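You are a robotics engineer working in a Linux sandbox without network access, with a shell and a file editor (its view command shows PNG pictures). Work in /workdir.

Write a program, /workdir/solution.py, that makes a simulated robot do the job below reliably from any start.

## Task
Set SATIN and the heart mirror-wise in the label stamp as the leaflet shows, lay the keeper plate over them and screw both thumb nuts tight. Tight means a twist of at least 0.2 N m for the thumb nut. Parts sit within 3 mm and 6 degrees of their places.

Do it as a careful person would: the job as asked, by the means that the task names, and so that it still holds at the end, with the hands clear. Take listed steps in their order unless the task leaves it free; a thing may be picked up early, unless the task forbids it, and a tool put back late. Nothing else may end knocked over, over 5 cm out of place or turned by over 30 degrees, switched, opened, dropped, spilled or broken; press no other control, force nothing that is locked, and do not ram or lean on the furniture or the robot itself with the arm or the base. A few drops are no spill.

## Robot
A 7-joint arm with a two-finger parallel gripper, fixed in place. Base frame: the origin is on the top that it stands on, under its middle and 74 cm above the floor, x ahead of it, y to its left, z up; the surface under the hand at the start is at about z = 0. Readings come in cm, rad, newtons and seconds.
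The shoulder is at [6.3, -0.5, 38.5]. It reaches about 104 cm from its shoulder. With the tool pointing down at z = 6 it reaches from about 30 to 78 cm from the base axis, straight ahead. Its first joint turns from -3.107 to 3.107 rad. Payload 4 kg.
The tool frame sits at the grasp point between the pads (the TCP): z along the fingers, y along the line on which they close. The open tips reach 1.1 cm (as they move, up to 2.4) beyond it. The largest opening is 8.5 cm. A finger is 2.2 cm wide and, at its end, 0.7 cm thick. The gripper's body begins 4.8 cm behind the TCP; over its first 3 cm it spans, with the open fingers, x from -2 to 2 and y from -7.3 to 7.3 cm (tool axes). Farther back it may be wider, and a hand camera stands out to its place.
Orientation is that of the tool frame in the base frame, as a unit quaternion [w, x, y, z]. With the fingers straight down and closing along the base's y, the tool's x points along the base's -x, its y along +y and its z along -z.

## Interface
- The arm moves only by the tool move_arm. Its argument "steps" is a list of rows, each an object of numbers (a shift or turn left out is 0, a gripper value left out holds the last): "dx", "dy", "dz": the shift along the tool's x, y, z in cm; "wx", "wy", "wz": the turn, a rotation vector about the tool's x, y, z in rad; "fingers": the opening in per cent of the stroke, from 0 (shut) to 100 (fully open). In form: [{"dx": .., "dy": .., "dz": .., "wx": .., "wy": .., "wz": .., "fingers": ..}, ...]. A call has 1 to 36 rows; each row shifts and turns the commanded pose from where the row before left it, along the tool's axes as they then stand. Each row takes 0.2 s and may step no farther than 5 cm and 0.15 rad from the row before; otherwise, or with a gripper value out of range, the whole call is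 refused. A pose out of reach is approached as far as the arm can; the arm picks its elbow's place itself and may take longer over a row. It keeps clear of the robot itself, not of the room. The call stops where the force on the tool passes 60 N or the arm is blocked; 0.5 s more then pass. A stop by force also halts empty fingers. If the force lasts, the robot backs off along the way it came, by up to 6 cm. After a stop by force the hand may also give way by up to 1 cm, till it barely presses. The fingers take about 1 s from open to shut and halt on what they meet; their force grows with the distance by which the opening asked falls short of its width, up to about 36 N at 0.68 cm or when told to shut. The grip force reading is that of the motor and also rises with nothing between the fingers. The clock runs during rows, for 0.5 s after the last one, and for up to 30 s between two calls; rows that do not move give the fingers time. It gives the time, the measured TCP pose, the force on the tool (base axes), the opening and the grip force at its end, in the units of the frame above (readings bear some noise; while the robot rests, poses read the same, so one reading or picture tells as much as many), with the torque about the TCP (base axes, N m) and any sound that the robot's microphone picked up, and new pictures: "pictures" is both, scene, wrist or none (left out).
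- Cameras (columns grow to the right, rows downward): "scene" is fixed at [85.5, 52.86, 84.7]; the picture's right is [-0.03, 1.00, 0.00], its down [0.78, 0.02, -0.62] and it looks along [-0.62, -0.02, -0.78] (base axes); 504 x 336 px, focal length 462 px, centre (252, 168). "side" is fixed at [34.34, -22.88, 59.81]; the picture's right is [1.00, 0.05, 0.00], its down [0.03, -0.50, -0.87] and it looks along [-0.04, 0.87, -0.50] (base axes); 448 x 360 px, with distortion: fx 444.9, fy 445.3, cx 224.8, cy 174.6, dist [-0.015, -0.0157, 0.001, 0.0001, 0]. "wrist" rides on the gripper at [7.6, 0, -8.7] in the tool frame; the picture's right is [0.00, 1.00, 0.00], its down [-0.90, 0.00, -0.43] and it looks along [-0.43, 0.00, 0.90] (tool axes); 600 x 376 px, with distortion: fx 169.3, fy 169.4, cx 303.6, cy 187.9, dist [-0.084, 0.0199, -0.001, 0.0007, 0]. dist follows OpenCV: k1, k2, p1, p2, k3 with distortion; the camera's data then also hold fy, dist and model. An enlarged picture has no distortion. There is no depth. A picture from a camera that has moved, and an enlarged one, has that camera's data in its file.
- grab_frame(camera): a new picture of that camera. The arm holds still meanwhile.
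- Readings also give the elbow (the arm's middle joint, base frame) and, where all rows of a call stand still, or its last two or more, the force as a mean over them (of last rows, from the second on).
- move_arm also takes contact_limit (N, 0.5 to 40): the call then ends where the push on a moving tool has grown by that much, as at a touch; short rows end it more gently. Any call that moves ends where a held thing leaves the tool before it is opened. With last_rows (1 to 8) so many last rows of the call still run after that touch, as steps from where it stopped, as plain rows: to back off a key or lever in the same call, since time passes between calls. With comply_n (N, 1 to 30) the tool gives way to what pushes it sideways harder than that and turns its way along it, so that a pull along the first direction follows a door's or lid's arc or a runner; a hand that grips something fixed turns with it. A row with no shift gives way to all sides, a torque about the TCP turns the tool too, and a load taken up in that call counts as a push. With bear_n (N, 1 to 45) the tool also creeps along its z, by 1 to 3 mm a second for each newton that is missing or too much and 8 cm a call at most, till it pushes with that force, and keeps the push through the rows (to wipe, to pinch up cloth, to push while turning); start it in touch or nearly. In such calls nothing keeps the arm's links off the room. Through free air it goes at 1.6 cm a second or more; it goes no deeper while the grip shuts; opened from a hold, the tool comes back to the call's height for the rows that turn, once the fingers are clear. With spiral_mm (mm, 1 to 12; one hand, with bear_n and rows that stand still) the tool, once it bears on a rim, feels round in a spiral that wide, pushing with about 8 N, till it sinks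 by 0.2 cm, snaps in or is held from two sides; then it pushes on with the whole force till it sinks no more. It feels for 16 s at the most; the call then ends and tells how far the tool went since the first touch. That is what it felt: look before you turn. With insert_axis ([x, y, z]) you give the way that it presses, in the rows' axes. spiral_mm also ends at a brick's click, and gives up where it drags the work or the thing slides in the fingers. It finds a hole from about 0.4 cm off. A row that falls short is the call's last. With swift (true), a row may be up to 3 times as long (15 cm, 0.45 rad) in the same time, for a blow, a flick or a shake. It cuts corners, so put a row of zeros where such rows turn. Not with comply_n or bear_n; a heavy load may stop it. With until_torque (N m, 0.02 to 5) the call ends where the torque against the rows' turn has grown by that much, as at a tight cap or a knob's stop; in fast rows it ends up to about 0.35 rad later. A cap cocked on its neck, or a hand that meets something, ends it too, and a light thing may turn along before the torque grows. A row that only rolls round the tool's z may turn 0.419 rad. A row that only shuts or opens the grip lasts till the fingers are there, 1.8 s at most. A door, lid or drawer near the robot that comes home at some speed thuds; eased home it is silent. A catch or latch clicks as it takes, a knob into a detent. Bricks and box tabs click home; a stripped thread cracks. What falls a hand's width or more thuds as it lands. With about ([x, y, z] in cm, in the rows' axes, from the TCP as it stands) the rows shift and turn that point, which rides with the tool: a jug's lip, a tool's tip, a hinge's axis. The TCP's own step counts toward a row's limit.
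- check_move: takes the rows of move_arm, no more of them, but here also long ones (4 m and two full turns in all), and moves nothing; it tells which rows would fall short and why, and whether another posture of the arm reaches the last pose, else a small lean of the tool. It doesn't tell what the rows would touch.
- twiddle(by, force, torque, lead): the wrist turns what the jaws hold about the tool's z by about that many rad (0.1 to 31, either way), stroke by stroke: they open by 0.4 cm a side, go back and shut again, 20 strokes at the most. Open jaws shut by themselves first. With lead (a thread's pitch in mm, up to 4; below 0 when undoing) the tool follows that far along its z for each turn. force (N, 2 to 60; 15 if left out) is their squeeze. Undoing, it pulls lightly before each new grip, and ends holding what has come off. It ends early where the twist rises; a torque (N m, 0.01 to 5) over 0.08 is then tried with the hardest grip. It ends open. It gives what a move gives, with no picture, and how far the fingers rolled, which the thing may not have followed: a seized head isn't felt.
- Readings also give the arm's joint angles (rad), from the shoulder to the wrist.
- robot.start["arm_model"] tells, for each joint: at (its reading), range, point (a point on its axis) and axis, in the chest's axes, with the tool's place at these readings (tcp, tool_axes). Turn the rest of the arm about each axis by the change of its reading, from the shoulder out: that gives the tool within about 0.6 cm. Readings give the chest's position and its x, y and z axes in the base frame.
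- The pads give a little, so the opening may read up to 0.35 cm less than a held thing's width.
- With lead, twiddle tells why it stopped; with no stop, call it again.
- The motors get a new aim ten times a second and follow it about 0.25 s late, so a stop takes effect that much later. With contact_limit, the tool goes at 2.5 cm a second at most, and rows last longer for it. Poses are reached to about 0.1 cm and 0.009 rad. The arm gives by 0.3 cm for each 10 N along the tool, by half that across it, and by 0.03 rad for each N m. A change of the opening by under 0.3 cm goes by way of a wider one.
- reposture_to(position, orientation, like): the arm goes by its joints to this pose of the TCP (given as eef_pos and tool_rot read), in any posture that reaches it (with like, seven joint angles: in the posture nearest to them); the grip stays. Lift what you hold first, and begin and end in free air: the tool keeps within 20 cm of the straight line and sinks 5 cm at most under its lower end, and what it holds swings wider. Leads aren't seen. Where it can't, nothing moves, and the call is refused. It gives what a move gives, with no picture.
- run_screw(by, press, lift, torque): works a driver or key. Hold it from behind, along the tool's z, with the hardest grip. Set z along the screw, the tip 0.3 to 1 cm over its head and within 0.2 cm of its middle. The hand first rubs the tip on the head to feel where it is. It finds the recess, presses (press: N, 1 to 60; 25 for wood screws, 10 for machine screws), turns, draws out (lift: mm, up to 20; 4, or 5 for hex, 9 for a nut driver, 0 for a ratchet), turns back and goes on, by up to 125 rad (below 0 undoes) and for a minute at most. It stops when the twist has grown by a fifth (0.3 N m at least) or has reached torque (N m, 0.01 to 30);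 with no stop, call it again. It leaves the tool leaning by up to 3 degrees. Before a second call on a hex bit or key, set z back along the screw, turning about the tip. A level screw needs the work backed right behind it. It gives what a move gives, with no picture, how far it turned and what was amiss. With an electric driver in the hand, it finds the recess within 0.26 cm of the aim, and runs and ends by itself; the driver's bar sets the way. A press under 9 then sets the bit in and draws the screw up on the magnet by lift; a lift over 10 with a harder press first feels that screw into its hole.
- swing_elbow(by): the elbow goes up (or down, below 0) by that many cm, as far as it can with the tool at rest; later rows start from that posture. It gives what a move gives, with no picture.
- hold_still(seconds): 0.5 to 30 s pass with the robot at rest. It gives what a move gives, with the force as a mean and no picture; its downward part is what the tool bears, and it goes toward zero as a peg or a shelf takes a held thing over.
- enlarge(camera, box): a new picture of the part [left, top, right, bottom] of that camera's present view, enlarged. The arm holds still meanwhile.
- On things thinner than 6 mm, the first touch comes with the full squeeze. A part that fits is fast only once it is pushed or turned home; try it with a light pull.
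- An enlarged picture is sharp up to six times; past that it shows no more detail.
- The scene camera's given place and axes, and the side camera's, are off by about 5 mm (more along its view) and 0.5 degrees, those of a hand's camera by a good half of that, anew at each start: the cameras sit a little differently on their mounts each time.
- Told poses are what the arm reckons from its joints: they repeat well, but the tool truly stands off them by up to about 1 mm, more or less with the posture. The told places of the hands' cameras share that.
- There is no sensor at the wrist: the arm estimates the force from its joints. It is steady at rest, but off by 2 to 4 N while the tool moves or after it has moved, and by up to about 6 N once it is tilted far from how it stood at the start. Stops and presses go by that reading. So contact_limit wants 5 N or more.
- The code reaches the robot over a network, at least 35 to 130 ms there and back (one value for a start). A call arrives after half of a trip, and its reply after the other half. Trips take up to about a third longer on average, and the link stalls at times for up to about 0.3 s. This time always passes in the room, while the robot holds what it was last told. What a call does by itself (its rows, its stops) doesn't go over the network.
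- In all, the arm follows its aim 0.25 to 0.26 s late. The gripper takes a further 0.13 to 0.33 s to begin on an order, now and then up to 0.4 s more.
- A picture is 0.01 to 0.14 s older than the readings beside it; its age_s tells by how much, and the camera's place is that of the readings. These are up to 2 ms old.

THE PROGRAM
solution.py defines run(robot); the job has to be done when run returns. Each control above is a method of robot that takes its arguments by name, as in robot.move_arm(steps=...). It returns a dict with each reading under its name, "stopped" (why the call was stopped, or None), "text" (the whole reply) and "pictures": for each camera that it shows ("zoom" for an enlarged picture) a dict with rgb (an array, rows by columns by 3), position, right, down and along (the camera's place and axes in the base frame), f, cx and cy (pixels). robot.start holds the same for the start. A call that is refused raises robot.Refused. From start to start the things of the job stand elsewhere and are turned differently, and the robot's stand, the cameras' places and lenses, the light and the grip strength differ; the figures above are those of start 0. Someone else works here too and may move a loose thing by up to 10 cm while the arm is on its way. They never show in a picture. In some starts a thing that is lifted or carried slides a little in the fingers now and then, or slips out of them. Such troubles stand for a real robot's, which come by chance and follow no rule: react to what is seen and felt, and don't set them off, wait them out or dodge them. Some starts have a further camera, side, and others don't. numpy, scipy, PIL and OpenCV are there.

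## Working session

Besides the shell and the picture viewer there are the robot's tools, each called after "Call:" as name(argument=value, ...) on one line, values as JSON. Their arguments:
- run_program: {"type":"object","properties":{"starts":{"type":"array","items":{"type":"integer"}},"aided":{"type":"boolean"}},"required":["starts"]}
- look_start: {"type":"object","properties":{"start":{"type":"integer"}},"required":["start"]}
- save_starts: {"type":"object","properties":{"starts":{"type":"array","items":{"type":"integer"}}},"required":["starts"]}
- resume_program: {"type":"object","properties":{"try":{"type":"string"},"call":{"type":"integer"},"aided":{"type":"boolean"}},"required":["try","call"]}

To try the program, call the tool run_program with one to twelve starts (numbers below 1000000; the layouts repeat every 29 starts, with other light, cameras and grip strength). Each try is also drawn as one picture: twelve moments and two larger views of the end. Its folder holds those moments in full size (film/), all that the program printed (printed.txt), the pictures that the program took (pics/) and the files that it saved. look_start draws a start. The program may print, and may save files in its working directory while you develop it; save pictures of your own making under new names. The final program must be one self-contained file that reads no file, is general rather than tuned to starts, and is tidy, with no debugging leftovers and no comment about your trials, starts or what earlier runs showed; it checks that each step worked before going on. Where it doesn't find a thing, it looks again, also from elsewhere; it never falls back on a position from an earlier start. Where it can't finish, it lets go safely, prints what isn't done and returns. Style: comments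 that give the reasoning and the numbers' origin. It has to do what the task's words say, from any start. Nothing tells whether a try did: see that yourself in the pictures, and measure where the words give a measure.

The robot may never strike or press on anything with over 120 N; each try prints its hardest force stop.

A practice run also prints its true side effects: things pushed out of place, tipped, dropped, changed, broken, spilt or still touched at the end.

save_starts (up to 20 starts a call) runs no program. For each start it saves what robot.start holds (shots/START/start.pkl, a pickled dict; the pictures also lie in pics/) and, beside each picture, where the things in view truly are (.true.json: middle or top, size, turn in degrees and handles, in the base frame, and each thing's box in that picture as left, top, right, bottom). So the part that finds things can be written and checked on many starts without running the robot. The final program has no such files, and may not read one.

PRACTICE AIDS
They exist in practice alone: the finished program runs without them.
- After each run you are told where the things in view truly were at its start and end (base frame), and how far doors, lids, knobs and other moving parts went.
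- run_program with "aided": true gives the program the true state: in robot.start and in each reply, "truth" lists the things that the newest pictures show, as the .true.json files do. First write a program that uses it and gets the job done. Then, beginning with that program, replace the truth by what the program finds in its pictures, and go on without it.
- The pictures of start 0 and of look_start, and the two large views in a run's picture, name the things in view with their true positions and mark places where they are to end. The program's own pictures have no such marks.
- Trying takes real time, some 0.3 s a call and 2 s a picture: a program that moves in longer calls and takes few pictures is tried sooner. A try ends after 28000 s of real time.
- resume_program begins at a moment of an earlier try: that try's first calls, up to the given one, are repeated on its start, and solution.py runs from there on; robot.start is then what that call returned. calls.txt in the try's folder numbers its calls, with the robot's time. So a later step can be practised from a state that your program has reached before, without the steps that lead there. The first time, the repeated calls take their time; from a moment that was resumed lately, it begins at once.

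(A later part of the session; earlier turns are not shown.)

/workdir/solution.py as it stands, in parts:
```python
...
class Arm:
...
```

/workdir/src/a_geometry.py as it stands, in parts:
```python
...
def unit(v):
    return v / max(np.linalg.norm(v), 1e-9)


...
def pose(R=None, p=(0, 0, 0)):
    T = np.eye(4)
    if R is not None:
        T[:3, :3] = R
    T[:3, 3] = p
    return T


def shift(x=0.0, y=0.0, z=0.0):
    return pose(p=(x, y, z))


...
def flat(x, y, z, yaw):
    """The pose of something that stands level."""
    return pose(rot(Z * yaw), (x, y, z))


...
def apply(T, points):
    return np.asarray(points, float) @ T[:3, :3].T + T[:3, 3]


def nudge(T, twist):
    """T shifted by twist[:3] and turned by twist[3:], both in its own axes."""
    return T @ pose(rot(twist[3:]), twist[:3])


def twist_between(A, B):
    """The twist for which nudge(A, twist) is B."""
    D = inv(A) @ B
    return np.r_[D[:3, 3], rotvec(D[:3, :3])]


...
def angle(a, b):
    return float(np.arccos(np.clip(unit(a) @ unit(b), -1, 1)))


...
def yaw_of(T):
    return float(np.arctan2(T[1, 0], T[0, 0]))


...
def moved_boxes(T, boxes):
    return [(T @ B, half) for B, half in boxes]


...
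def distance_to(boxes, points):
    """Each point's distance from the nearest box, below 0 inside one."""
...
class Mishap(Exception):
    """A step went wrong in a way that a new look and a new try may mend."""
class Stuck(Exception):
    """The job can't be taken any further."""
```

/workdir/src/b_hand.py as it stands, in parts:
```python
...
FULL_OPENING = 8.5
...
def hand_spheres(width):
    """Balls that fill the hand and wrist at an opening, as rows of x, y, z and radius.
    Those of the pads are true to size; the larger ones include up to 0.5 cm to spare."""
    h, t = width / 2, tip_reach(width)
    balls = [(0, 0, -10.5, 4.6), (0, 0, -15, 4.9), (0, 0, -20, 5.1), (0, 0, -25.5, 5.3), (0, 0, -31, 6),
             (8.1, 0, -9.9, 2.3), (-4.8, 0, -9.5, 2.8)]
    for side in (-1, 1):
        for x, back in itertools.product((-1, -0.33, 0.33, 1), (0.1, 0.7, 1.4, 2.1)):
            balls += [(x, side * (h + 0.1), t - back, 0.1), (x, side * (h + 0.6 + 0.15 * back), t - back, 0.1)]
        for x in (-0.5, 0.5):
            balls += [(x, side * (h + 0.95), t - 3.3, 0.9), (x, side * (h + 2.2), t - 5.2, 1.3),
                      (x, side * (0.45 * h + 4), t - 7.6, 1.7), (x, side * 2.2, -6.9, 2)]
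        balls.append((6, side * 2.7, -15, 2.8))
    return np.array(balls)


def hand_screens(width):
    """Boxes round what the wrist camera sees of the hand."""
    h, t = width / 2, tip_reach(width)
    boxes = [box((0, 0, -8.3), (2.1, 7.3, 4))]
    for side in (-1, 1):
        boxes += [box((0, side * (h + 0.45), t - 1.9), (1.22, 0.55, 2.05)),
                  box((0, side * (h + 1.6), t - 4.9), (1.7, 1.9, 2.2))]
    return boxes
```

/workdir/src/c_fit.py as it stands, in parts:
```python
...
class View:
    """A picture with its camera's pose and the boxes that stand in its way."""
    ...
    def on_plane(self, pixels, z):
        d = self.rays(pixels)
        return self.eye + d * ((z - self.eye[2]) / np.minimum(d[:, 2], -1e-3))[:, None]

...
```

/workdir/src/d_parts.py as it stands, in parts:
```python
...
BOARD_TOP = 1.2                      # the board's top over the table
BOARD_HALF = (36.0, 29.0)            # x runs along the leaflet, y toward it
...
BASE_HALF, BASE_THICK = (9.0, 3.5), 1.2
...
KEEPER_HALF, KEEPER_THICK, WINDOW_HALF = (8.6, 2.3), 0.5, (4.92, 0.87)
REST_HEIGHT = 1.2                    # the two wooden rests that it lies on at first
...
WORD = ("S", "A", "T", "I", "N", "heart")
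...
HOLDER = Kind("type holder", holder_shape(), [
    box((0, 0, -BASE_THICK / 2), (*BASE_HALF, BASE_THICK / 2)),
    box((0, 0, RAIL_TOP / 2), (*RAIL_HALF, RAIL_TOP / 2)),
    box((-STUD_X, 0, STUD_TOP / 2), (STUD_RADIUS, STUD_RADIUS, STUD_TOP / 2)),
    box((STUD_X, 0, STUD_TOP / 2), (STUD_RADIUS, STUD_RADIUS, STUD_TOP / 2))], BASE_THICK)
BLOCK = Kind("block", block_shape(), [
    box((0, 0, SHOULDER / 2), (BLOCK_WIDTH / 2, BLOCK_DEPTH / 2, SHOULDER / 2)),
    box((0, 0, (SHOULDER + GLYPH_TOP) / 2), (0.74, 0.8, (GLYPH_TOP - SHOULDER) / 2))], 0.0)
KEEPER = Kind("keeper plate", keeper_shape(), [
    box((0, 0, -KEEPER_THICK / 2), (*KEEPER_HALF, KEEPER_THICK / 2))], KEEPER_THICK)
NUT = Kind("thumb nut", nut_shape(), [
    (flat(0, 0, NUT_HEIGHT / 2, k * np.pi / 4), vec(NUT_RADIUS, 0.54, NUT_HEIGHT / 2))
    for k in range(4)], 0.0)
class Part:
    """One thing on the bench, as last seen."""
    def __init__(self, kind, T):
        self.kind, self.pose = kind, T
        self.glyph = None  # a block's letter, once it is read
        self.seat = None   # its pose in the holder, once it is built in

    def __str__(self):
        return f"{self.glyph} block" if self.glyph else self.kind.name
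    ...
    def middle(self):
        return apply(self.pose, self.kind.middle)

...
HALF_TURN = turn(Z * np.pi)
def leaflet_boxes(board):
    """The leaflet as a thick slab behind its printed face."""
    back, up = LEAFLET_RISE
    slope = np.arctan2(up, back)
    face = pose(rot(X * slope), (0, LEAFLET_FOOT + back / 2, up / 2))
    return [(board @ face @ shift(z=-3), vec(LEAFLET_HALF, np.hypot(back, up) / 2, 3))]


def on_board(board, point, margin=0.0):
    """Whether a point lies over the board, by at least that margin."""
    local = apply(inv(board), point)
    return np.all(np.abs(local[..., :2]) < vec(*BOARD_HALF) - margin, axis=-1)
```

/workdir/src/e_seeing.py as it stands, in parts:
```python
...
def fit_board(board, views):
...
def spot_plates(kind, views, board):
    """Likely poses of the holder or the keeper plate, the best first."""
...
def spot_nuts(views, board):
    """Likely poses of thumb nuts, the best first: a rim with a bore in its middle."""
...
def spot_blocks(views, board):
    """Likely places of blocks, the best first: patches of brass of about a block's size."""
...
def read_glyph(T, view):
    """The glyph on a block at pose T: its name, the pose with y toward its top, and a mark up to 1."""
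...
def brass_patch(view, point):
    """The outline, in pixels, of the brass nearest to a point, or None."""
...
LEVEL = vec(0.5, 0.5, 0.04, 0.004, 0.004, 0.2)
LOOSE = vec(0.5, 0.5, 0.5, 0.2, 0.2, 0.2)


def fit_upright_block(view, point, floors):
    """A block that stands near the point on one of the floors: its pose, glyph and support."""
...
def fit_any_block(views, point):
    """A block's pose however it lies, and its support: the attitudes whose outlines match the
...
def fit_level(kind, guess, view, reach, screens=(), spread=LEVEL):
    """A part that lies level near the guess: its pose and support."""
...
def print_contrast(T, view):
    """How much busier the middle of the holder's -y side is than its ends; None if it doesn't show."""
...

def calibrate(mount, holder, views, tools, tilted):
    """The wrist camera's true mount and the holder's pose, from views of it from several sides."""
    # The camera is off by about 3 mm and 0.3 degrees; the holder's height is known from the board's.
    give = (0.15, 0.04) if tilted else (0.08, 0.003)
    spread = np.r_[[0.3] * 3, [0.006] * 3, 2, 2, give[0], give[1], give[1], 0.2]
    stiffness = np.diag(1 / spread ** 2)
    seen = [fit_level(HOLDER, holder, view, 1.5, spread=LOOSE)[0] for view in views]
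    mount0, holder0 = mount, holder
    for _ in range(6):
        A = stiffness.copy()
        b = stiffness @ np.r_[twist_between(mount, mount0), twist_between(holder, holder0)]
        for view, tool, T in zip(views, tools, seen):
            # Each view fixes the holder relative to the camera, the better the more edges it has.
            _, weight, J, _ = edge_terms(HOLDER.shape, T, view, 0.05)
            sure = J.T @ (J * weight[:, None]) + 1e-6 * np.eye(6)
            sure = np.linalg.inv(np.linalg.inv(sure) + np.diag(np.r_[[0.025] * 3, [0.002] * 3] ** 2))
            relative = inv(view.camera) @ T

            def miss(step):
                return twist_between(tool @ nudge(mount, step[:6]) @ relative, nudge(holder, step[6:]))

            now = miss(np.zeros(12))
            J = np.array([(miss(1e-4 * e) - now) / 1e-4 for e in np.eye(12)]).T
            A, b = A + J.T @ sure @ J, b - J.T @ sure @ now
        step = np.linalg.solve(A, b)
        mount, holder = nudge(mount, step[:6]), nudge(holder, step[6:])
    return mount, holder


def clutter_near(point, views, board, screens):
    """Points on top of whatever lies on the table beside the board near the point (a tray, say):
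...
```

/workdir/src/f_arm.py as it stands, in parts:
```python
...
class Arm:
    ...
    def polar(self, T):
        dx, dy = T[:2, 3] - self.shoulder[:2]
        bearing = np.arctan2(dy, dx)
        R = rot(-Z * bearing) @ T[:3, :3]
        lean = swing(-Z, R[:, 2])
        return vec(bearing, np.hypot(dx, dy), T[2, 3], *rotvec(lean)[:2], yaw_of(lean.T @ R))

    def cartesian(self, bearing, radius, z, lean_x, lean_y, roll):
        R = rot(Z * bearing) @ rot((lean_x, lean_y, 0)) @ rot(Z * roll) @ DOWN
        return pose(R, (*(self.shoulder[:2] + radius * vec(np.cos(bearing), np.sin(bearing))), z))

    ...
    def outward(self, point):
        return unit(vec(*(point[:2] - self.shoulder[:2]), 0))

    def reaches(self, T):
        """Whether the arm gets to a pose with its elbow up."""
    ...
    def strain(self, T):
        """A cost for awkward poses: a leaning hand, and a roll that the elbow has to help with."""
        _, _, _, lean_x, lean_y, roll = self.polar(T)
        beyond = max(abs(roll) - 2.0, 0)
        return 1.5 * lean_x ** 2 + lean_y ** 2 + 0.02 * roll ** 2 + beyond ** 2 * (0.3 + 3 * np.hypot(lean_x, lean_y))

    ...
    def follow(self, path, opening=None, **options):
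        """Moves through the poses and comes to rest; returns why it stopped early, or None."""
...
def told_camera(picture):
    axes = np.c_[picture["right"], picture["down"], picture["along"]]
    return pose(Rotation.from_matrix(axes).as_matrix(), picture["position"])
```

View /workdir/dev/a.png

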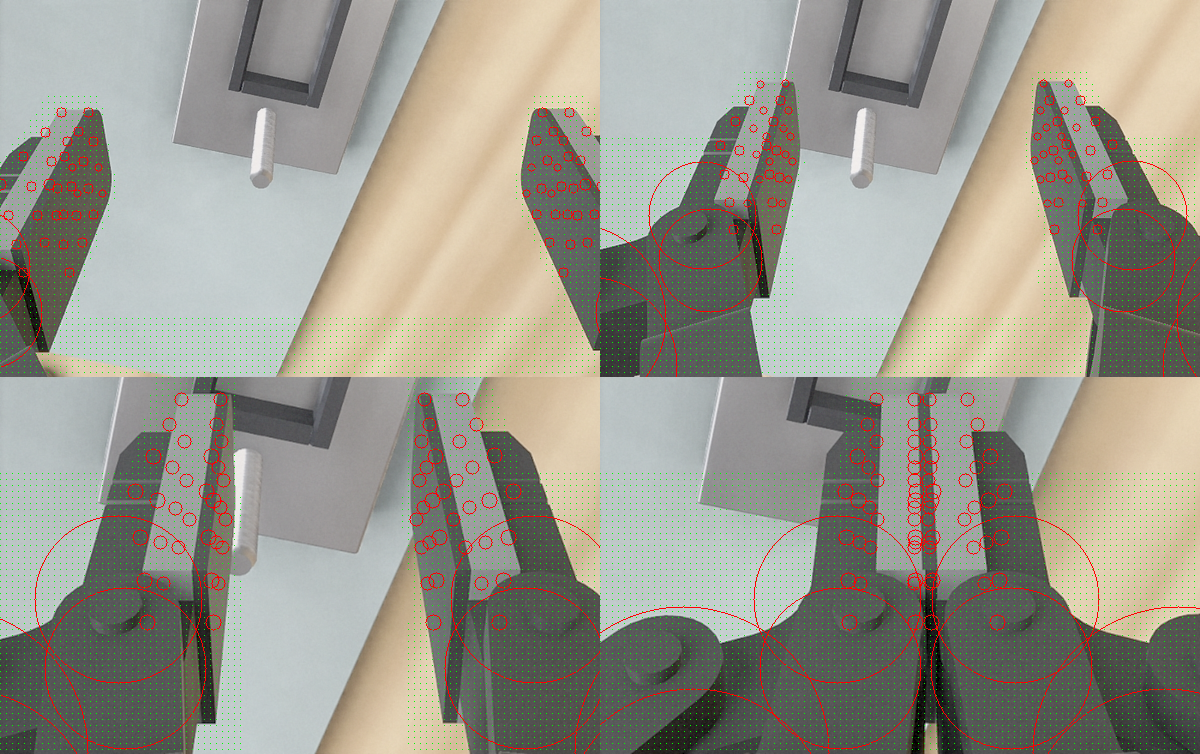

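```bash
cd /workdir; python3 - <<'E'
s=open('src/b_hand.py').read()
s=s.replace('''            balls += [(x, side * (h + 0.1), t - back, 0.1), (x, side * (h + 0.6 + 0.15 * back), t - back, 0.1)]
        for x in (-0.5, 0.5):
            balls += [(x, side * (h + 0.95), t - 3.3, 0.9), (x, side * (h + 2.2), t - 5.2, 1.3),
''','''            balls += [(x, side * (h + 0.1), t - back, 0.1), (x, side * (h + 0.6), t - back, 0.1)]
        for x in (-0.45, 0.45):
            balls += [(x, side * (h + 1), t - 1.3, 0.35), (x, side * (h + 1), t - 2.1, 0.35),
                      (x, side * (h + 1), t - 3.3, 0.9), (x, side * (h + 2.2), t - 5.2, 1.3),
''')
s=s.replace('''                  box((0, side * (h + 1.6), t - 4.9), (1.7, 1.9, 2.2))]''','''                  box((0, side * (h + 1), t - 2), (0.9, 0.5, 1.2)),
                  box((0, side * (h + 1.7), t - 4.9), (1.7, 1.8, 2.2))]''')
open('src/b_hand.py','w').write(s)
E
cat > src/g_bench.py <<'E'
# ---------------------------------------------------------------- the bench, and getting about on it

class Bench:
    """What is known of the things on the table, and the arm's ways among them."""

    def __init__(self, arm):
        self.arm = arm
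        self.board = None
        self.parts = []
        self.rests = []        # the keeper plate's rests, as boxes
        self.clutter = []      # things beside the board, as boxes
        self.held = None       # the part in the hand
        self.in_hand = None    # its pose in the tool frame

    def of(self, kind):
        return [part for part in self.parts if part.kind is kind]

    @property
    def holder(self):
        return self.of(HOLDER)[0]

    def place_holder(self, T):
        """Notes the holder's pose, and with it that of all that is built into it."""
        self.holder.pose = T
        for part in self.parts:
            if part.seat is not None:
                part.pose = T @ part.seat

    def furniture(self):
        # The robot's stand has a foot plate and a column; a wall rises behind the board.
        boxes = [box((0, 0, -5), (300, 300, 5)), box((2.5, 4, 8.5), (10.5, 17, 1.5)),
                 box((0, 0, 4), (8, 8, 4)), box((2, 4, 30), (9, 14, 22))]
        if self.board is not None:
            boxes += [(self.board @ shift(z=-BOARD_TOP / 2), vec(*BOARD_HALF, BOARD_TOP / 2)),
                      (self.board @ shift(y=BOARD_HALF[1] + 10), vec(200, 10, 200))]
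            boxes += leaflet_boxes(self.board)
        return boxes + self.rests + self.clutter

    def solids(self, without=()):
        return [solid for part in self.parts if part is not self.held and part not in without
                for solid in part.solids]

    def room(self, poses, width, boxes, load=None):
        """The least distance between the hand, with a load (points in its frame), and the boxes."""
        balls = hand_spheres(round(width, 1))
        if load is not None:
            balls = np.vstack([balls, np.c_[load, np.zeros(len(load))]])
        points = np.vstack([apply(T, balls[:, :3]) for T in poses])
        radii = np.tile(balls[:, 3], len(poses))
        room = distance_to(boxes, points) - radii
        if self.board is not None:
            # Things lie about beside the board, up to 4 cm high; only the fingers go down there.
            beside = (radii > 1.5) & ~on_board(self.board, points, -3)
            room[beside] = np.minimum(room, points[:, 2] - radii - 3.5)[beside]
        return float(room.min())

    def load(self):
        return None if self.held is None else apply(self.in_hand, self.held.kind.hull)

    def route(self, goal):
        """Poses that lead up, round the robot and down to a goal, clear of everything; or None.
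        Going round rather than straight keeps the arm unfolded and its last joint unwound."""
        arm = self.arm
        start, end = arm.polar(arm.aim), arm.polar(goal)
        start[5] = arm.roll
        boxes, load = self.furniture() + self.solids(), self.load()
        width = arm.width if self.held else FULL_OPENING
        # At either end the hand may stand closer to things than it should pass them.
        needed = min(1.0, self.room([arm.aim], width, boxes, load) - 0.15, self.room([goal], width, boxes, load) - 0.15)
        for height, inner in itertools.product((0, 13, 18, 25, 33), (False, True)):
            stops = [start, np.r_[start[:2], max(start[2], height), start[3:]],
                     np.r_[end[:2], max(end[2], height), end[3:]], end]
            if inner:
                stops[2:2] = [vec(stop[0], 42, max(height, 16), 0, 0, stop[5]) for stop in (start, end)]
            path = []
            for a, b in zip(stops, stops[1:]):
                way = np.abs(b - a)
                length = np.linalg.norm(way[:3] * (max(a[1], b[1]), 1, 1))
                turning = np.hypot(abs(b[0] + b[5] - a[0] - a[5]), np.linalg.norm(way[3:5]))
                n = int(np.ceil(max(length / ROW_SHIFT, turning / ROW_TURN) * 1.05))
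                path += [arm.cartesian(*(a + (b - a) * (i + 1) / n)) for i in range(n)]
            between = [nudge(a, twist_between(a, b) / 2) for a, b in zip([arm.aim] + path, path)]
            if all(arm.reaches(T) for T in path[1:]) and (
                    not path or self.room(path + between, width, boxes, load) > needed):
                return path
        return None

    def go(self, goal, opening=None):
        """Takes the hand to a pose in free air."""
        arm = self.arm
        path = self.route(goal)
        if path is None:
            raise Mishap("there is no clear way to where the hand has to go")
        stopped = arm.follow(path, opening)
        self.check_hold()
        if stopped or gap(arm.tool, goal) > 0.6 or angle(arm.tool[:3, 0], goal[:3, 0]) > 0.06:
            raise Mishap(f"the arm fell short of where it was sent ({stopped})")

    def check_hold(self):
        """Raises Mishap if the fingers have closed on nothing."""
        if self.held is not None and self.arm.width < self.held_width - 0.45:
            part, self.held = self.held, None
            part.pose = flat(*part.middle[:2], BOARD_TOP + part.kind.rest, yaw_of(part.pose))
            part.sure = False
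            raise Mishap(f"the {part} slipped out of the fingers")
        if self.held is not None:
            self.held.pose = self.arm.tool @ self.in_hand

    def viewpoint(self, point, distance, side):
        """An easy tool pose that puts the camera at a distance from the point, on a given side of
        it (a direction) or, where the arm can't do that, on a side nearer to the arm's best range."""
        arm = self.arm
        boxes, load = self.furniture() + self.solids(), self.load()
        easier = arm.outward(point) * np.sign(48 - arm.radius(point))
        for give in (0, 0.25, 0.5, 0.9, 1.5):
            eye = point + distance * unit(unit(side) + give * easier)
            bearing = arm.polar(pose(p=eye))[0]
            options = []
            for lean, roll in itertools.product(np.arange(-0.6, 1.3, 0.15), np.arange(-2.8, 2.9, 0.2)):
                R = arm.cartesian(bearing, 0, 0, 0, -lean, roll)[:3, :3]
                x, y, z = R.T @ unit(point - eye)
                # The fingers hide what lies over 0.55 rad behind the tool's axis (toward its -x).
                back, aside = np.arctan2(-x, z), np.arcsin(y)
                if -0.15 < back < (0.25 if self.held else 0.5) and abs(aside) < 0.45:
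                    T = pose(R, eye - R @ arm.mount[:3, 3])
                    options.append((arm.strain(T) + 0.12 * abs(roll - arm.roll) + aside ** 2, T))
            for _, T in sorted(options, key=lambda option: option[0]):
                if arm.reaches(T) and self.room([T], FULL_OPENING, boxes, load) > 1.5:
                    return T
        return None

    def look(self, point, radius, distance, side=Z):
        """Goes and takes a picture of all within a radius of the point; None if it can't."""
        T = self.viewpoint(point, distance, side)
        if T is None or self.route(T) is None:
            return None
        self.go(T)
        return self.picture(point, radius)

    def picture(self, point=None, radius=None):
        view = self.arm.picture(point, radius)
        view.load = [] if self.held is None else moved_boxes(view.tool @ self.in_hand, self.held.kind.solids)
        return view


E
cat > src/h_search.py <<'E'
# ---------------------------------------------------------------- searching for the parts

WANTED = {HOLDER: 1, KEEPER: 1, BLOCK: len(WORD), NUT: 2}
BORNE_OUT = 0.55   # true fits have a support of 0.7 and more, false ones under 0.45


class Search:
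    """Finds the board and the parts, and finds a part again when it isn't where it was."""

    def __init__(self, bench):
        self.bench, self.arm = bench, bench.arm
        self.calibrated = False

    def find_board(self):
        bench, arm = self.bench, self.arm
        views = [View(picture, told_camera(picture), moved_boxes(arm.tool, hand_screens(arm.width)))
                 for name, picture in arm.robot.start["pictures"].items() if name != "side"]
        board, mark = find_board(views)
        for bearing in (0.0, 0.8, -0.8, 1.6):
            if mark > 0.35:
                break
            bench.go(arm.cartesian(bearing, 40, 45, 0, -0.5, 0))
            views.append(bench.picture())
            board, mark = find_board(views)
        if mark < 0.3:
            raise Stuck("the kit's board is nowhere to be seen")
        bench.board = board

    def tiles(self, places):
        """Pictures from above of the areas round these points of the board."""
        views = [self.bench.look(apply(self.bench.board, (x, y, 0)), 17, 34) for x, y in places]
        return [view for view in views if view is not None]

    def missing(self, kind):
        return WANTED[kind] - sum(part.sure for part in self.bench.of(kind))

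    def survey(self):
        """Looks over the board, then round it and from the side, until all parts are known."""
        bench = self.bench
        rounds = ([(-27, -3), (-27, -21), (0, -21), (0, -3), (27, -3), (27, -21)],
                  [(40, -12), (14, -12), (14, -32), (-14, -32), (-14, -12), (-40, -12), (-36, 14), (36, 14)],
                  [(-45, -30), (-25, -45), (0, -45), (25, -45), (45, -30), (50, 5), (-50, 5)])
        for places in rounds:
            views = self.tiles(places)
            if not bench.parts:
                bench.board = fit_board(bench.board, views)
            self.collect(views)
            if not any(self.missing(kind) for kind in WANTED):
                return
        lacking = [f"{self.missing(kind)} {kind.name}" for kind in WANTED if self.missing(kind)]
        raise Stuck("could not find " + ", ".join(lacking))

    def collect(self, views):
        """Takes a close look at whatever in these pictures may be a missing part."""
        bench = self.bench
        for kind in WANTED:
            if not self.missing(kind):
                continue
            if kind is BLOCK:
                guesses = spot_blocks(views, bench.board)
            elif kind is NUT:
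                guesses = spot_nuts(views, bench.board)
            else:
                guesses = spot_plates(kind, views, bench.board)
            looks = 0
            for _, guess in guesses:
                known = [solid for part in bench.parts if part.sure for solid in part.solids]
                if not self.missing(kind) or looks > self.missing(kind) + 6:
                    break
                if distance_to(known, apply(guess, kind.middle)[None])[0] > 0.9:
                    looks += 1
                    self.note(self.examine(kind, guess))

    def note(self, found):
        """Enters a part in the bench's list, as a new one or as one that had gone astray."""
        bench = self.bench
        if found is None:
            return None
        same = [part for part in bench.of(found.kind) if part.seat is None]
        # The same letter or the same place settles it; else it is the nearest of the lost ones.
        match = [part for part in same if found.glyph and part.glyph == found.glyph]
        match = match or [part for part in same if part.sure and np.linalg.norm(part.middle - found.middle) < 1.2]
        match = match or [part for part in same if not part.sure and not (found.glyph and part.glyph)]
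        if match:
            part = min(match, key=lambda part: gap(part.pose, found.pose))
            part.pose, part.glyph, part.sure = found.pose, found.glyph, True
        elif len(bench.of(found.kind)) < WANTED[found.kind]:
            part = found
            bench.parts.append(part)
        else:
            return None
        if part.kind is HOLDER:
            bench.place_holder(part.pose)
        if part.kind is KEEPER and not bench.rests and part.pose[2, 3] > BOARD_TOP + REST_HEIGHT:
            bench.rests = [(part.pose @ shift(x, 0, -KEEPER_THICK - REST_HEIGHT / 2), vec(0.55, 3.8, REST_HEIGHT / 2))
                           for x in (-5.2, 5.2)]
        return part

    def examine(self, kind, guess):
        """The part of that kind that a close look finds near the guessed pose, or None."""
        T, glyph = None, None
        if kind is BLOCK:
            T, glyph = self.examine_block(apply(guess, kind.middle))
        elif kind is HOLDER:
            T = self.examine_holder(guess)
        else:
            radius, distance = (3.5, 19) if kind is NUT else (10.5, 23)
            view = self.bench.look(apply(guess, kind.middle), radius, distance)
            if view is not None:
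                T, mark = fit_level(kind, guess, view, 1.5)
                T = T if mark > BORNE_OUT else None
        if T is None:
            return None
        part = Part(kind, T)
        part.glyph = glyph
        return part

    def examine_block(self, point):
        bench = self.bench
        view = bench.look(point, 4, 19)
        if view is None or brass_patch(view, point) is None:
            return None, None
        floors = [BOARD_TOP] if on_board(bench.board, point, 3) else [BOARD_TOP, 0.0]
        T, glyph, mark = fit_upright_block(view, point, floors)
        if mark > BORNE_OUT:
            return T, glyph
        # It doesn't stand on its foot, so its attitude takes views from more sides.
        hull = brass_patch(view, point)
        point = view.on_plane((hull.min(0) + hull.max(0)) / 2, point[2] - 0.5)[0]
        sides = [Z + 0.7 * rot(Z * a) @ self.arm.outward(point) for a in (-2.0, 2.0)]
        views = [view] + [v for v in (bench.look(point, 5.5, 20, side) for side in sides) if v is not None]
        T, mark = fit_any_block(views, point) if len(views) > 1 else (None, 0)
        if mark < BORNE_OUT:
            return None, None
        if not on_board(bench.board, point, 3):
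            tops = clutter_near(point, views, bench.board, moved_boxes(T, BLOCK.solids))
            bench.clutter = [box((x, y, z / 2), (0.2, 0.2, z / 2)) for x, y, z in tops[::3]]
        glyph, read, match = read_glyph(T, view) if T[2, 2] > 0.98 else (None, T, 0)
        return (read, glyph) if match > 0.7 else (T, None)

    def examine_holder(self, guess):
        """Views of both long sides tell which is the front. The first time, they and a view
        along the holder also tell where the camera truly sits on the hand."""
        bench, arm = self.bench, self.arm
        toward = guess[:3, 0] * np.sign(-guess[:3, 0] @ arm.outward(guess[:3, 3]))
        views, T = [], guess
        for side in (0.55 * guess[:3, 1], -0.55 * guess[:3, 1], 0.55 * toward):
            if len(views) == 2 and self.calibrated:
                break
            view = bench.look(T[:3, 3], 9, 21, Z + side)
            if view is None:
                continue
            fitted, mark = fit_level(HOLDER, T, view, 2.0, spread=TIPPED)
            if mark > BORNE_OUT - 0.1:
                views, T = views + [view], fitted
            elif not views:
                return None
        if not views:
            return None
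        tilted = not on_board(bench.board, apply(T, HOLDER.hull)).all()
        if not self.calibrated and len(views) > 1:
            arm.mount, T = calibrate(arm.mount, T if tilted else guess_level(T), views, tilted)
            self.calibrated = True
            for view in views:
                view.camera = view.tool @ arm.mount
        contrasts = [[print_contrast(option, view) for view in views] for option in (T, T @ HALF_TURN)]
        # Plain steel gives about 1 and the print about 3; a side that wasn't seen counts as between.
        front, back = (max([c for c in side if c is not None], default=1.7) for side in contrasts)
        return T if front >= back else T @ HALF_TURN

    def locate(self, part):
        """Makes sure of where a loose part is: there, else nearby, else anywhere."""
        bench = self.bench
        part.sure = False
        self.note(self.examine(part.kind, part.pose))
        if not part.sure:
            x, y, _ = apply(inv(bench.board), part.middle)
            self.collect(self.tiles([(x, min(y, 3))]))
        if not part.sure:
            self.survey()


def guess_level(T):
    return flat(*T[:2, 3], BOARD_TOP + BASE_THICK, yaw_of(T))


E
python3 - <<'E'
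s=open('/workdir/src/d_parts.py').read()
s=s.replace('''        self.seat = None   # its pose in the holder, once it is built in
''','''        self.seat = None   # its pose in the holder, once it is built in
        self.sure = True   # False from when it may have moved until it is seen again
''')
open('/workdir/src/d_parts.py','w').write(s)
s=open('/workdir/src/e_seeing.py').read()
s=s.replace('''LOOSE = vec(0.5, 0.5, 0.5, 0.2, 0.2, 0.2)
''','''TIPPED = vec(0.5, 0.5, 0.3, 0.04, 0.04, 0.2)
LOOSE = vec(0.5, 0.5, 0.5, 0.2, 0.2, 0.2)
''')
s=s.replace("def calibrate(mount, holder, views, tools, tilted):","def calibrate(mount, holder, views, tilted):")
s=s.replace("for view, tool, T in zip(views, tools, seen):","for view, T in zip(views, seen):")
s=s.replace("twist_between(tool @ nudge(mount","twist_between(view.tool @ nudge(mount")
open('/workdir/src/e_seeing.py','w').write(s)
E
cat > dev/harness.py <<'E'

# ================= development harness (not part of the final program)
import pickle as _pk, traceback as _tb, time as _time, builtins as _bi
np.set_printoptions(precision=3, suppress=True, linewidth=200)
class _Rec:
    def __init__(s, robot):
        s._r = robot; s.start = robot.start; s.Refused = robot.Refused; s.log = []; s.clock = robot.start['clock']; s.truth = {}; s.n = 0; s.npic = 0
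        s._keep('start', {}, robot.start)
    def _keep(s, name, kw, r):
        q = dict(r)
        if q.get('pictures'):
            q['pictures'] = {c: dict(p, rgb=cv2.imencode('.png', p['rgb'])[1].tobytes()) for c, p in q['pictures'].items()}
            s.npic += 1
        s.log.append((name, kw, q)); s.clock = r.get('clock', s.clock)
        if r.get('truth'): s.last_truth = r['truth']
    def __getattr__(s, name):
        f = getattr(s._r, name)
        def g(**kw):
            r = f(**kw); s.n += 1; s._keep(name, kw, r)
            if r.get('stopped') or r.get('sound'): print('   STOP', name, {k: v for k, v in kw.items() if k != 'steps'}, str(r.get('stopped'))[:230], r.get('sound', ''), r.get('force'))
            return r
        return g
_R = None
def print(*a, **k):
    _bi.print(f'[{_R.n} {_R.clock:.0f}s]' if _R else '', *a, **k)
def dbg(*a): print('  .', *a)
def _wrap(owner, name, show):
    f = getattr(owner, name) if not isinstance(owner, dict) else owner[name]
    def g(*a, **k):
        r = f(*a, **k)
        try: show(r, *a, **k)
        except Exception: _tb.print_exc()
        return r
    if isinstance(owner, dict): owner[name] = g
    else: setattr(owner, name, g)
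def _p(T): return None if T is None else f'{np.round(T[:3,3],2)} yaw {np.degrees(yaw_of(T)):.1f} tilt {np.degrees(angle(T[:3,2],Z)):.1f}'
def _vs(part):
    if part is None: return ''
    best = None
    for t in getattr(_R, 'last_truth', []):
        d = np.linalg.norm(np.array(t['centre']) - part.middle)
        if best is None or d < best[0]: best = (d, t)
    return '' if best is None else f"| true {best[1]['name']} off {np.round(part.middle-best[1]['centre'],2)} yaw {best[1]['yaw']} tilt {best[1]['tilt']}"
_wrap(Search, 'examine', lambda r, s, kind, guess: dbg('examine', kind.name, np.round(guess[:3,3],1), '->', r, _p(r.pose) if r else '', _vs(r)))
_wrap(globals(), 'fit_level', lambda r, kind, *a, **k: dbg('   fit_level', kind.name, _p(r[0]), round(r[1],2)))
_wrap(globals(), 'fit_upright_block', lambda r, *a, **k: dbg('   upright', r[1], round(r[2],2)))
_wrap(globals(), 'fit_any_block', lambda r, *a, **k: dbg('   any', _p(r[0]), round(r[1],2)))
_wrap(globals(), 'calibrate', lambda r, m, *a, **k: dbg('   calibrate', twist_between(m, r[0]), _p(r[1])))
_wrap(globals(), 'print_contrast', lambda r, *a, **k: r is not None and dbg('   print', round(r,2)))
_wrap(globals(), 'fit_board', lambda r, b, *a, **k: dbg('   board', _p(b), '->', _p(r)))
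for _n in ('spot_blocks', 'spot_nuts', 'spot_plates'):
    _wrap(globals(), _n, lambda r, *a, _n=_n, **k: dbg('  ', _n, [(round(float(m),2), *map(float,np.round(T[:3,3],0))) for m, T in r[:10]]))
_real_run = run
def run(robot):
    global _R
    _R = _Rec(robot); t = _time.process_time()
    try: _real_run(_R)
    except Exception: _bi.print(_tb.format_exc())
    finally:
        if not getattr(robot, 'offline', False): _pk.dump(_R.log, open('log.pkl', 'wb'))
        print('END calls', _R.n, 'pics', _R.npic, 'cpu', round(_time.process_time() - t))
E
cat > dev/build.sh <<'E'
#!/bin/bash
# build.sh [extra files]: dev build with the harness; "final" builds the clean program
cd /workdir
if [ "$1" = final ]; then cat src/*.py > solution.py; else cat src/*.py "$@" dev/harness.py > solution.py; fi
python3 -m py_compile solution.py && wc -l solution.py
E
chmod +x dev/build.sh
cat > dev/x_survey.py <<'E'
def run(robot):
    bench = Bench(Arm(robot)); search = Search(bench)
    search.find_board(); search.survey()
    for p in bench.parts: print(p, _p(p.pose))
    for box in ([250,100,350,200],[0,0,200,50]):
        z = robot.enlarge(camera='wrist', box=box)['pictures']['zoom']; print(box, z['rgb'].shape, z['f'], z['cx'], z['cy'])
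E
dev/build.sh dev/x_survey.py
```

```text
1497 solution.py
```

Call:
run_program(starts=[0,1,4,5,10,12,20,23,25,26,13,18], aided=true)

```text
start 0: the program ran to its end; ended at 161 s after 82 calls; force stops 0; side effects: none; picture: runs/009_start0/film.png
truly, at the start (base frame, cm): type holder middle [29.6, 44.1, 3.9], turned -132.0 degrees; letter s block middle [14.9, 54.4, 2.7], turned 123.0 degrees; letter a block middle [42.7, 61.3, 2.7], turned -1.0 degrees; letter t block middle [29.9, 59.0, 2.7], turned 96.0 degrees; letter i block middle [14.3, 68.4, 2.7], turned 89.0 degrees; letter n block middle [-3.2, 43.0, 2.7], turned -155.0 degrees; heart block middle [25.2, 69.3, 2.7], turned 41.0 degrees; keeper plate middle [39.3, 76.7, 2.7], turned 45.0 degrees; thumb nut middle [36.8, 63.6, 2.0], turned 99.0 degrees; thumb nut middle [47.2, 55.4, 2.0], turned 60.0 degrees
truly, at the end (base frame, cm): type holder middle [29.6, 44.1, 3.9], turned -132.0 degrees; letter s block middle [14.9, 54.4, 2.7], turned 123.0 degrees; letter a block middle [42.7, 61.3, 2.7], turned -1.0 degrees; letter t block middle [29.9, 59.0, 2.7], turned 96.0 degrees; letter i block middle [14.3, 68.4, 2.7], turned 89.0 degrees; letter n block middle [-3.2, 43.0, 2.7], turned -155.0 degrees; heart block middle [25.2, 69.3, 2.7], turned 41.0 degrees; keeper plate middle [39.3, 76.7, 2.7], turned 45.0 degrees; thumb nut middle [36.8, 63.6, 2.0], turned 99.0 degrees; thumb nut middle [47.2, 55.4, 2.0], turned 60.0 degrees; stamp kit board middle [20.2, 67.5, 1.2], turned 45.0 degrees; red scrunchie middle [-1.7, 28.0, 1.4], its own corners [[-1.3, 25.2, 1.4], [1.1, 28.0, 1.3], [-2.2, 30.9, 1.3], [-4.5, 28.5, 1.4]], 71% lying open; ribbon reel middle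 [-8.1, 34.4, 1.5], turned 45.0 degrees; order tray middle [-7.8, 28.3, 0.6], turned 45.0 degrees; stamp leaflet middle [7.2, 80.5, 14.5], turned 45.0 degrees; pink hair claw middle [-7.5, 22.2, 1.9], turned 45.0 degrees
e [39.4 76.5  2.9] -> keeper plate [39.29 76.74  2.86] yaw 44.9 tilt 0.0 | true keeper plate off [-0.01  0.04 -0.09] yaw 45.0 tilt 0
[20 40s]   .    spot_blocks [(0.26, 26.0, 69.0, 1.0), (0.23, 30.0, 59.0, 1.0), (0.19, 15.0, 54.0, 1.0), (0.14, 43.0, 61.0, 1.0), (0.11, 16.0, 69.0, 1.0)]
[22 46s]   . examine block [26.1 68.8  1.2] -> None  
[24 48s]   . examine block [29.9 58.5  1.2] -> None  
[26 50s]   . examine block [15.4 54.   1.2] -> None  
[28 52s]   . examine block [43.  60.7  1.2] -> None  
[30 55s]   . examine block [15.5 68.6  1.2] -> None  
[30 55s]   .    spot_nuts [(0.88, 47.0, 56.0, 1.0), (0.87, 37.0, 64.0, 1.0), (0.48, 16.0, 80.0, 1.0), (0.46, 24.0, 88.0, 1.0), (0.42, 15.0, 54.0, 1.0), (0.4, 4.0, 74.0, 1.0), (0.4, 13.0, 79.0, 1.0), (0.39, 7.0, 76.0, 1.0), (0.38, 26.0, 90.0, 1.0), (0.36, 0.0, 30.0, 1.0)]
[32 71s]   .    fit_level thumb nut [47.24 55.3   1.17] yaw 45.0 tilt 0.0 0.66
[32 71s]   . examine thumb nut [47.3 55.5  1.2] -> thumb nut [47.24 55.3   1.17] yaw 45.0 tilt 0.0 | true thumb nut off [ 0.04 -0.1  -0.03] yaw 60.0 tilt 0
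[34 73s]   .    fit_level thumb nut [36.85 63.57  1.17] yaw 45.0 tilt 0.0 0.67
[34 73s]   . examine thumb nut [37.1 63.7  1.2] -> thumb nut [36.85 63.57  1.17] yaw 45.0 tilt 0.0 | true thumb nut off [ 0.05 -0.03 -0.03] yaw 99.0 tilt 0
[50 100s]   .    spot_blocks [(0.26, 15.0, 68.0, 1.0), (0.25, -2.0, 43.0, 1.0), (0.25, 31.0, 59.0, 1.0), (0.24, 16.0, 54.0, 1.0), (0.23, 26.0, 68.0, 1.0), (0.11, 43.0, 62.0, 1.0)]
[52 108s]   . examine block [14.5 67.7  1.2] -> None  
[54 110s]   . examine block [-2.4 43.3  1.2] -> None  
[56 114s]   . examine block [31.  59.   1.2] -> None  
[58 116s]   . examine block [15.6 53.5  1.2] -> None  
[60 118s]   . examine block [26.1 68.4  1.2] -> None  
[62 120s]   . examine block [42.8 62.   1.2] -> None  
[76 147s]   .    spot_blocks [(0.26, -4.0, 43.0, 1.0), (0.24, 44.0, 61.0, 1.0), (0.2, 14.0, 54.0, 1.0)]
[78 153s]   . examine block [-3.7 42.7  1.2] -> None  
[80 158s]   . examine block [44.1 61.1  1.2] -> None  
[82 161s]   . examine block [13.9 53.8  1.2] -> None  
Traceback (most recent call last):
  File "solution.py", line 1493, in run
    try: _real_run(_R)
         ~~~~~~~~~^^^^
  File "solution.py", line 1433, in run
    search.find_board(); search.survey()
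                         ~~~~~~~~~~~~~^^
  File "solution.py", line 1295, in survey
    raise Stuck("could not find " + ", ".join(lacking))
<run_path>.Stuck: could not find 6 block

[82 161s] END calls 82 pics 42 cpu 38

start 1: the program ran to its end; ended at 292 s after 130 calls; force stops 0; side effects: none; picture: runs/009_start1/film.png
truly, at the start (base frame, cm): type holder middle [34.8, 7.4, 3.8], turned 136.0 degrees; letter s block middle [61.3, 33.7, 2.7], turned -162.0 degrees; letter a block middle [45.5, -1.5, 2.7], turned 133.0 degrees; letter t block middle [60.5, 10.1, 2.7], turned -94.0 degrees; letter i block middle [71.7, 32.3, 2.7], turned -26.0 degrees; letter n block middle [39.6, 16.1, 2.7], turned 41.0 degrees; heart block middle [64.3, 19.2, 2.7], turned 82.0 degrees; keeper plate middle [38.5, -13.1, 2.7], turned -135.0 degrees; thumb nut middle [46.8, -13.9, 2.0], turned 31.0 degrees; thumb nut middle [45.0, 9.8, 2.0], turned -46.0 degrees; stamp leaflet middle [70.6, -16.9, 14.5], turned -135.0 degrees; stamp kit board middle [57.6, -3.9, 1.2], turned -135.0 degrees
truly, at the end (base frame, cm): type holder middle [34.8, 7.4, 3.8], turned 136.0 degrees; letter s block middle [61.3, 33.7, 2.7], turned -162.0 degrees; letter a block middle [45.5, -1.5, 2.7], turned 133.0 degrees; letter t block middle [60.5, 10.1, 2.7], turned -94.0 degrees; letter i block middle [71.7, 32.3, 2.7], turned -26.0 degrees; letter n block middle [39.6, 16.1, 2.7], turned 41.0 degrees; heart block middle [64.3, 19.2, 2.7], turned 82.0 degrees; keeper plate middle [38.5, -13.1, 2.7], turned -135.0 degrees; thumb nut middle [46.8, -13.9, 2.0], turned 31.0 degrees; thumb nut middle [45.0, 9.8, 2.0], turned -46.0 degrees; red scrunchie middle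 [79.5, 35.7, 1.4], its own corners [[79.0, 38.4, 1.4], [76.7, 35.7, 1.3], [79.9, 32.7, 1.3], [82.3, 35.2, 1.4]], 71% lying open; ribbon reel middle [85.8, 29.3, 1.5], turned -135.0 degrees; order tray middle [85.6, 35.4, 0.6], turned -135.0 degrees; pink hair claw middle [85.3, 41.5, 1.9], turned -135.0 degrees; hair pin tin middle [91.6, 35.1, 1.4], turned -135.0 degrees; stamp kit board middle [57.6, -3.9, 1.2], turned -135.0 degrees
   fit_level thumb nut [ 32.54 -14.24   1.2 ] yaw -134.8 tilt 0.0 0.19
[88 184s]   . examine thumb nut [ 32.7 -13.9   1.2] -> None  
[90 186s]   .    fit_level thumb nut [45.52 -1.39  1.2 ] yaw -134.8 tilt 0.0 0.32
[90 186s]   . examine thumb nut [45.6 -1.5  1.2] -> None  
[105 221s]   .    spot_blocks [(0.23, 65.0, 20.0, 1.0), (0.2, 72.0, 33.0, 1.0), (0.19, 39.0, 17.0, 1.0), (0.11, 61.0, 35.0, 1.0)]
[107 228s]   . examine block [64.7 20.2  1.2] -> None  
[109 230s]   . examine block [72.2 33.3  1.2] -> None  
[111 234s]   . examine block [39.2 16.9  1.2] -> None  
[113 237s]   . examine block [61.2 34.6  1.2] -> None  
[113 237s]   .    spot_nuts [(0.7, 45.0, 10.0, 1.0), (0.36, 61.0, 34.0, 1.0), (0.36, 78.0, 38.0, 1.0), (0.34, 7.0, -18.0, 1.0), (0.34, 38.0, 17.0, 1.0), (0.32, 78.0, 36.0, 1.0), (0.32, 72.0, 33.0, 1.0), (0.31, 30.0, 11.0, 1.0), (0.28, 10.0, -19.0, 1.0), (0.27, 81.0, 34.0, 1.0)]
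[115 255s]   .    fit_level thumb nut [61.29 33.91  1.2 ] yaw -134.8 tilt 0.0 0.37
[115 255s]   . examine thumb nut [61.3 33.8  1.2] -> None  
[117 257s]   .    fit_level thumb nut [78.94 37.85  1.2 ] yaw -134.8 tilt 0.0 0.34
[117 257s]   . examine thumb nut [78.5 38.   1.2] -> None  
[120 267s]   .    fit_level thumb nut [  7.55 -17.93   1.2 ] yaw -134.8 tilt 0.0 0.35
[120 267s]   . examine thumb nut [  7.2 -17.5   1.2] -> None  
[122 272s]   .    fit_level thumb nut [40.   16.47  1.2 ] yaw -134.8 tilt 0.0 0.28
[122 272s]   . examine thumb nut [38.3 17.3  1.2] -> None  
[124 275s]   .    fit_level thumb nut [78.04 35.98  1.2 ] yaw -134.8 tilt 0.0 0.46
[124 275s]   . examine thumb nut [77.7 36.   1.2] -> None  
[126 277s]   .    fit_level thumb nut [71.35 32.61  1.2 ] yaw -134.8 tilt 0.0 0.39
[126 277s]   . examine thumb nut [71.8 32.6  1.2] -> None  
[128 284s]   .    fit_level thumb nut [ 10.5  -19.04   1.2 ] yaw -134.8 tilt 0.0 0.31
[128 284s]   . examine thumb nut [ 10.4 -18.7   1.2] -> None  
[130 292s]   .    fit_level thumb nut [79.99 34.28  1.2 ] yaw -134.8 tilt 0.0 0.38
[130 292s]   . examine thumb nut [80.5 33.9  1.2] -> None  
Traceback (most recent call last):
  File "solution.py", line 1493, in run
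    try: _real_run(_R)
         ~~~~~~~~~^^^^
  File "solution.py", line 1433, in run
    search.find_board(); search.survey()
                         ~~~~~~~~~~~~~^^
  File "solution.py", line 1295, in survey
    raise Stuck("could not find " + ", ".join(lacking))
<run_path>.Stuck: could not find 6 block, 1 thumb nut

[130 292s] END calls 130 pics 65 cpu 77

start 4: the program ran to its end; ended at 305 s after 129 calls; force stops 0; side effects: none; picture: runs/009_start4/film.png
truly, at the start (base frame, cm): type holder middle [35.9, 15.9, 3.9], turned -162.0 degrees; letter s block middle [22.4, 17.7, 2.7], turned -116.0 degrees; letter a block middle [39.1, 52.6, 2.7], turned -132.0 degrees; letter t block middle [32.4, 48.1, 2.7], turned 84.0 degrees; letter i block middle [47.8, 48.4, 2.7], turned -35.0 degrees; letter n block middle [43.5, 37.1, 2.7], turned 119.0 degrees; heart block middle [48.2, 42.8, 2.7], turned 77.0 degrees; keeper plate middle [36.5, -2.0, 2.7], turned -90.0 degrees; thumb nut middle [42.8, -8.2, 2.0], turned -173.0 degrees; thumb nut middle [17.0, -6.6, 2.0], turned 82.0 degrees; red scrunchie middle [31.0, 61.4, 1.4], its own corners [[28.7, 63.0, 1.4], [29.0, 59.4, 1.3], [33.4, 59.6, 1.3], [33.3, 63.0, 1.4]], 71% lying open
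truly, at the end (base frame, cm): type holder middle [35.9, 15.9, 3.9], turned -162.0 degrees; letter s block middle [22.4, 17.7, 2.7], turned -116.0 degrees; letter a block middle [39.1, 52.6, 2.7], turned -132.0 degrees; letter t block middle [32.4, 48.1, 2.7], turned 84.0 degrees; letter i block middle [47.8, 48.4, 2.7], turned -35.0 degrees; letter n block middle [43.5, 37.1, 2.7], turned 119.0 degrees; heart block middle [48.2, 42.8, 2.7], turned 77.0 degrees; keeper plate middle [36.5, -2.0, 2.7], turned -90.0 degrees; thumb nut middle [42.8, -8.2, 2.0], turned -173.0 degrees; thumb nut middle [17.0, -6.6, 2.0], turned 82.0 degrees; brown hair claw middle [18.5, -34.2, 1.9], turned -82.0 degrees; small dish middle [18.5, -30.0, 0.5], turned -90.0 degrees; teal scrunchie middle [18.5, -25.8, 1.4], its own corners [[17.2, -23.3, 1.5], [16.1, -27.5, 1.3], [20.5, -27.8, 1.3], [19.8, -23.2, 1.4]], 71% lying open; satin scarf middle [43.3, -36.7, 1.9], its own corners [[39.1, -30.0, 0.0], [35.5, -43.4, 0.0], [55.9, -48.5, 0.5], [51.1, -25.6, 0.0]], 33% lying open
] yaw -90.0 tilt 0.0 0.14
[88 200s]   . examine thumb nut [32.9  3.5  1.2] -> None  
[90 203s]   .    fit_level thumb nut [ 18.09 -27.35   1.2 ] yaw -90.0 tilt 0.0 0.31
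[90 203s]   . examine thumb nut [ 19.1 -27.7   1.2] -> None  
[92 207s]   .    fit_level thumb nut [22.25 17.66  1.19] yaw -90.0 tilt 0.0 0.32
[92 207s]   . examine thumb nut [22.3 17.9  1.2] -> None  
[94 210s]   .    fit_level thumb nut [54.78  2.76  1.2 ] yaw -90.0 tilt 0.0 0.27
[94 210s]   . examine thumb nut [54.5  2.2  1.2] -> None  
[110 248s]   .    spot_blocks [(0.21, 22.0, 18.0, 1.0)]
[112 257s]   . examine block [21.6 18.4  1.2] -> None  
[112 257s]   .    spot_nuts [(0.59, 17.0, -7.0, 1.0), (0.47, 22.0, -27.0, 1.0), (0.4, 17.0, -27.0, 1.0), (0.39, 32.0, 60.0, 1.0), (0.37, 36.0, -5.0, 1.0), (0.34, 29.0, 63.0, 1.0), (0.33, 29.0, 60.0, 1.0), (0.32, 32.0, -6.0, 1.0), (0.3, 17.0, -24.0, 1.0), (0.3, 20.0, -27.0, 1.0)]
[114 279s]   .    fit_level thumb nut [ 20.82 -26.44   1.2 ] yaw -90.0 tilt 0.0 0.26
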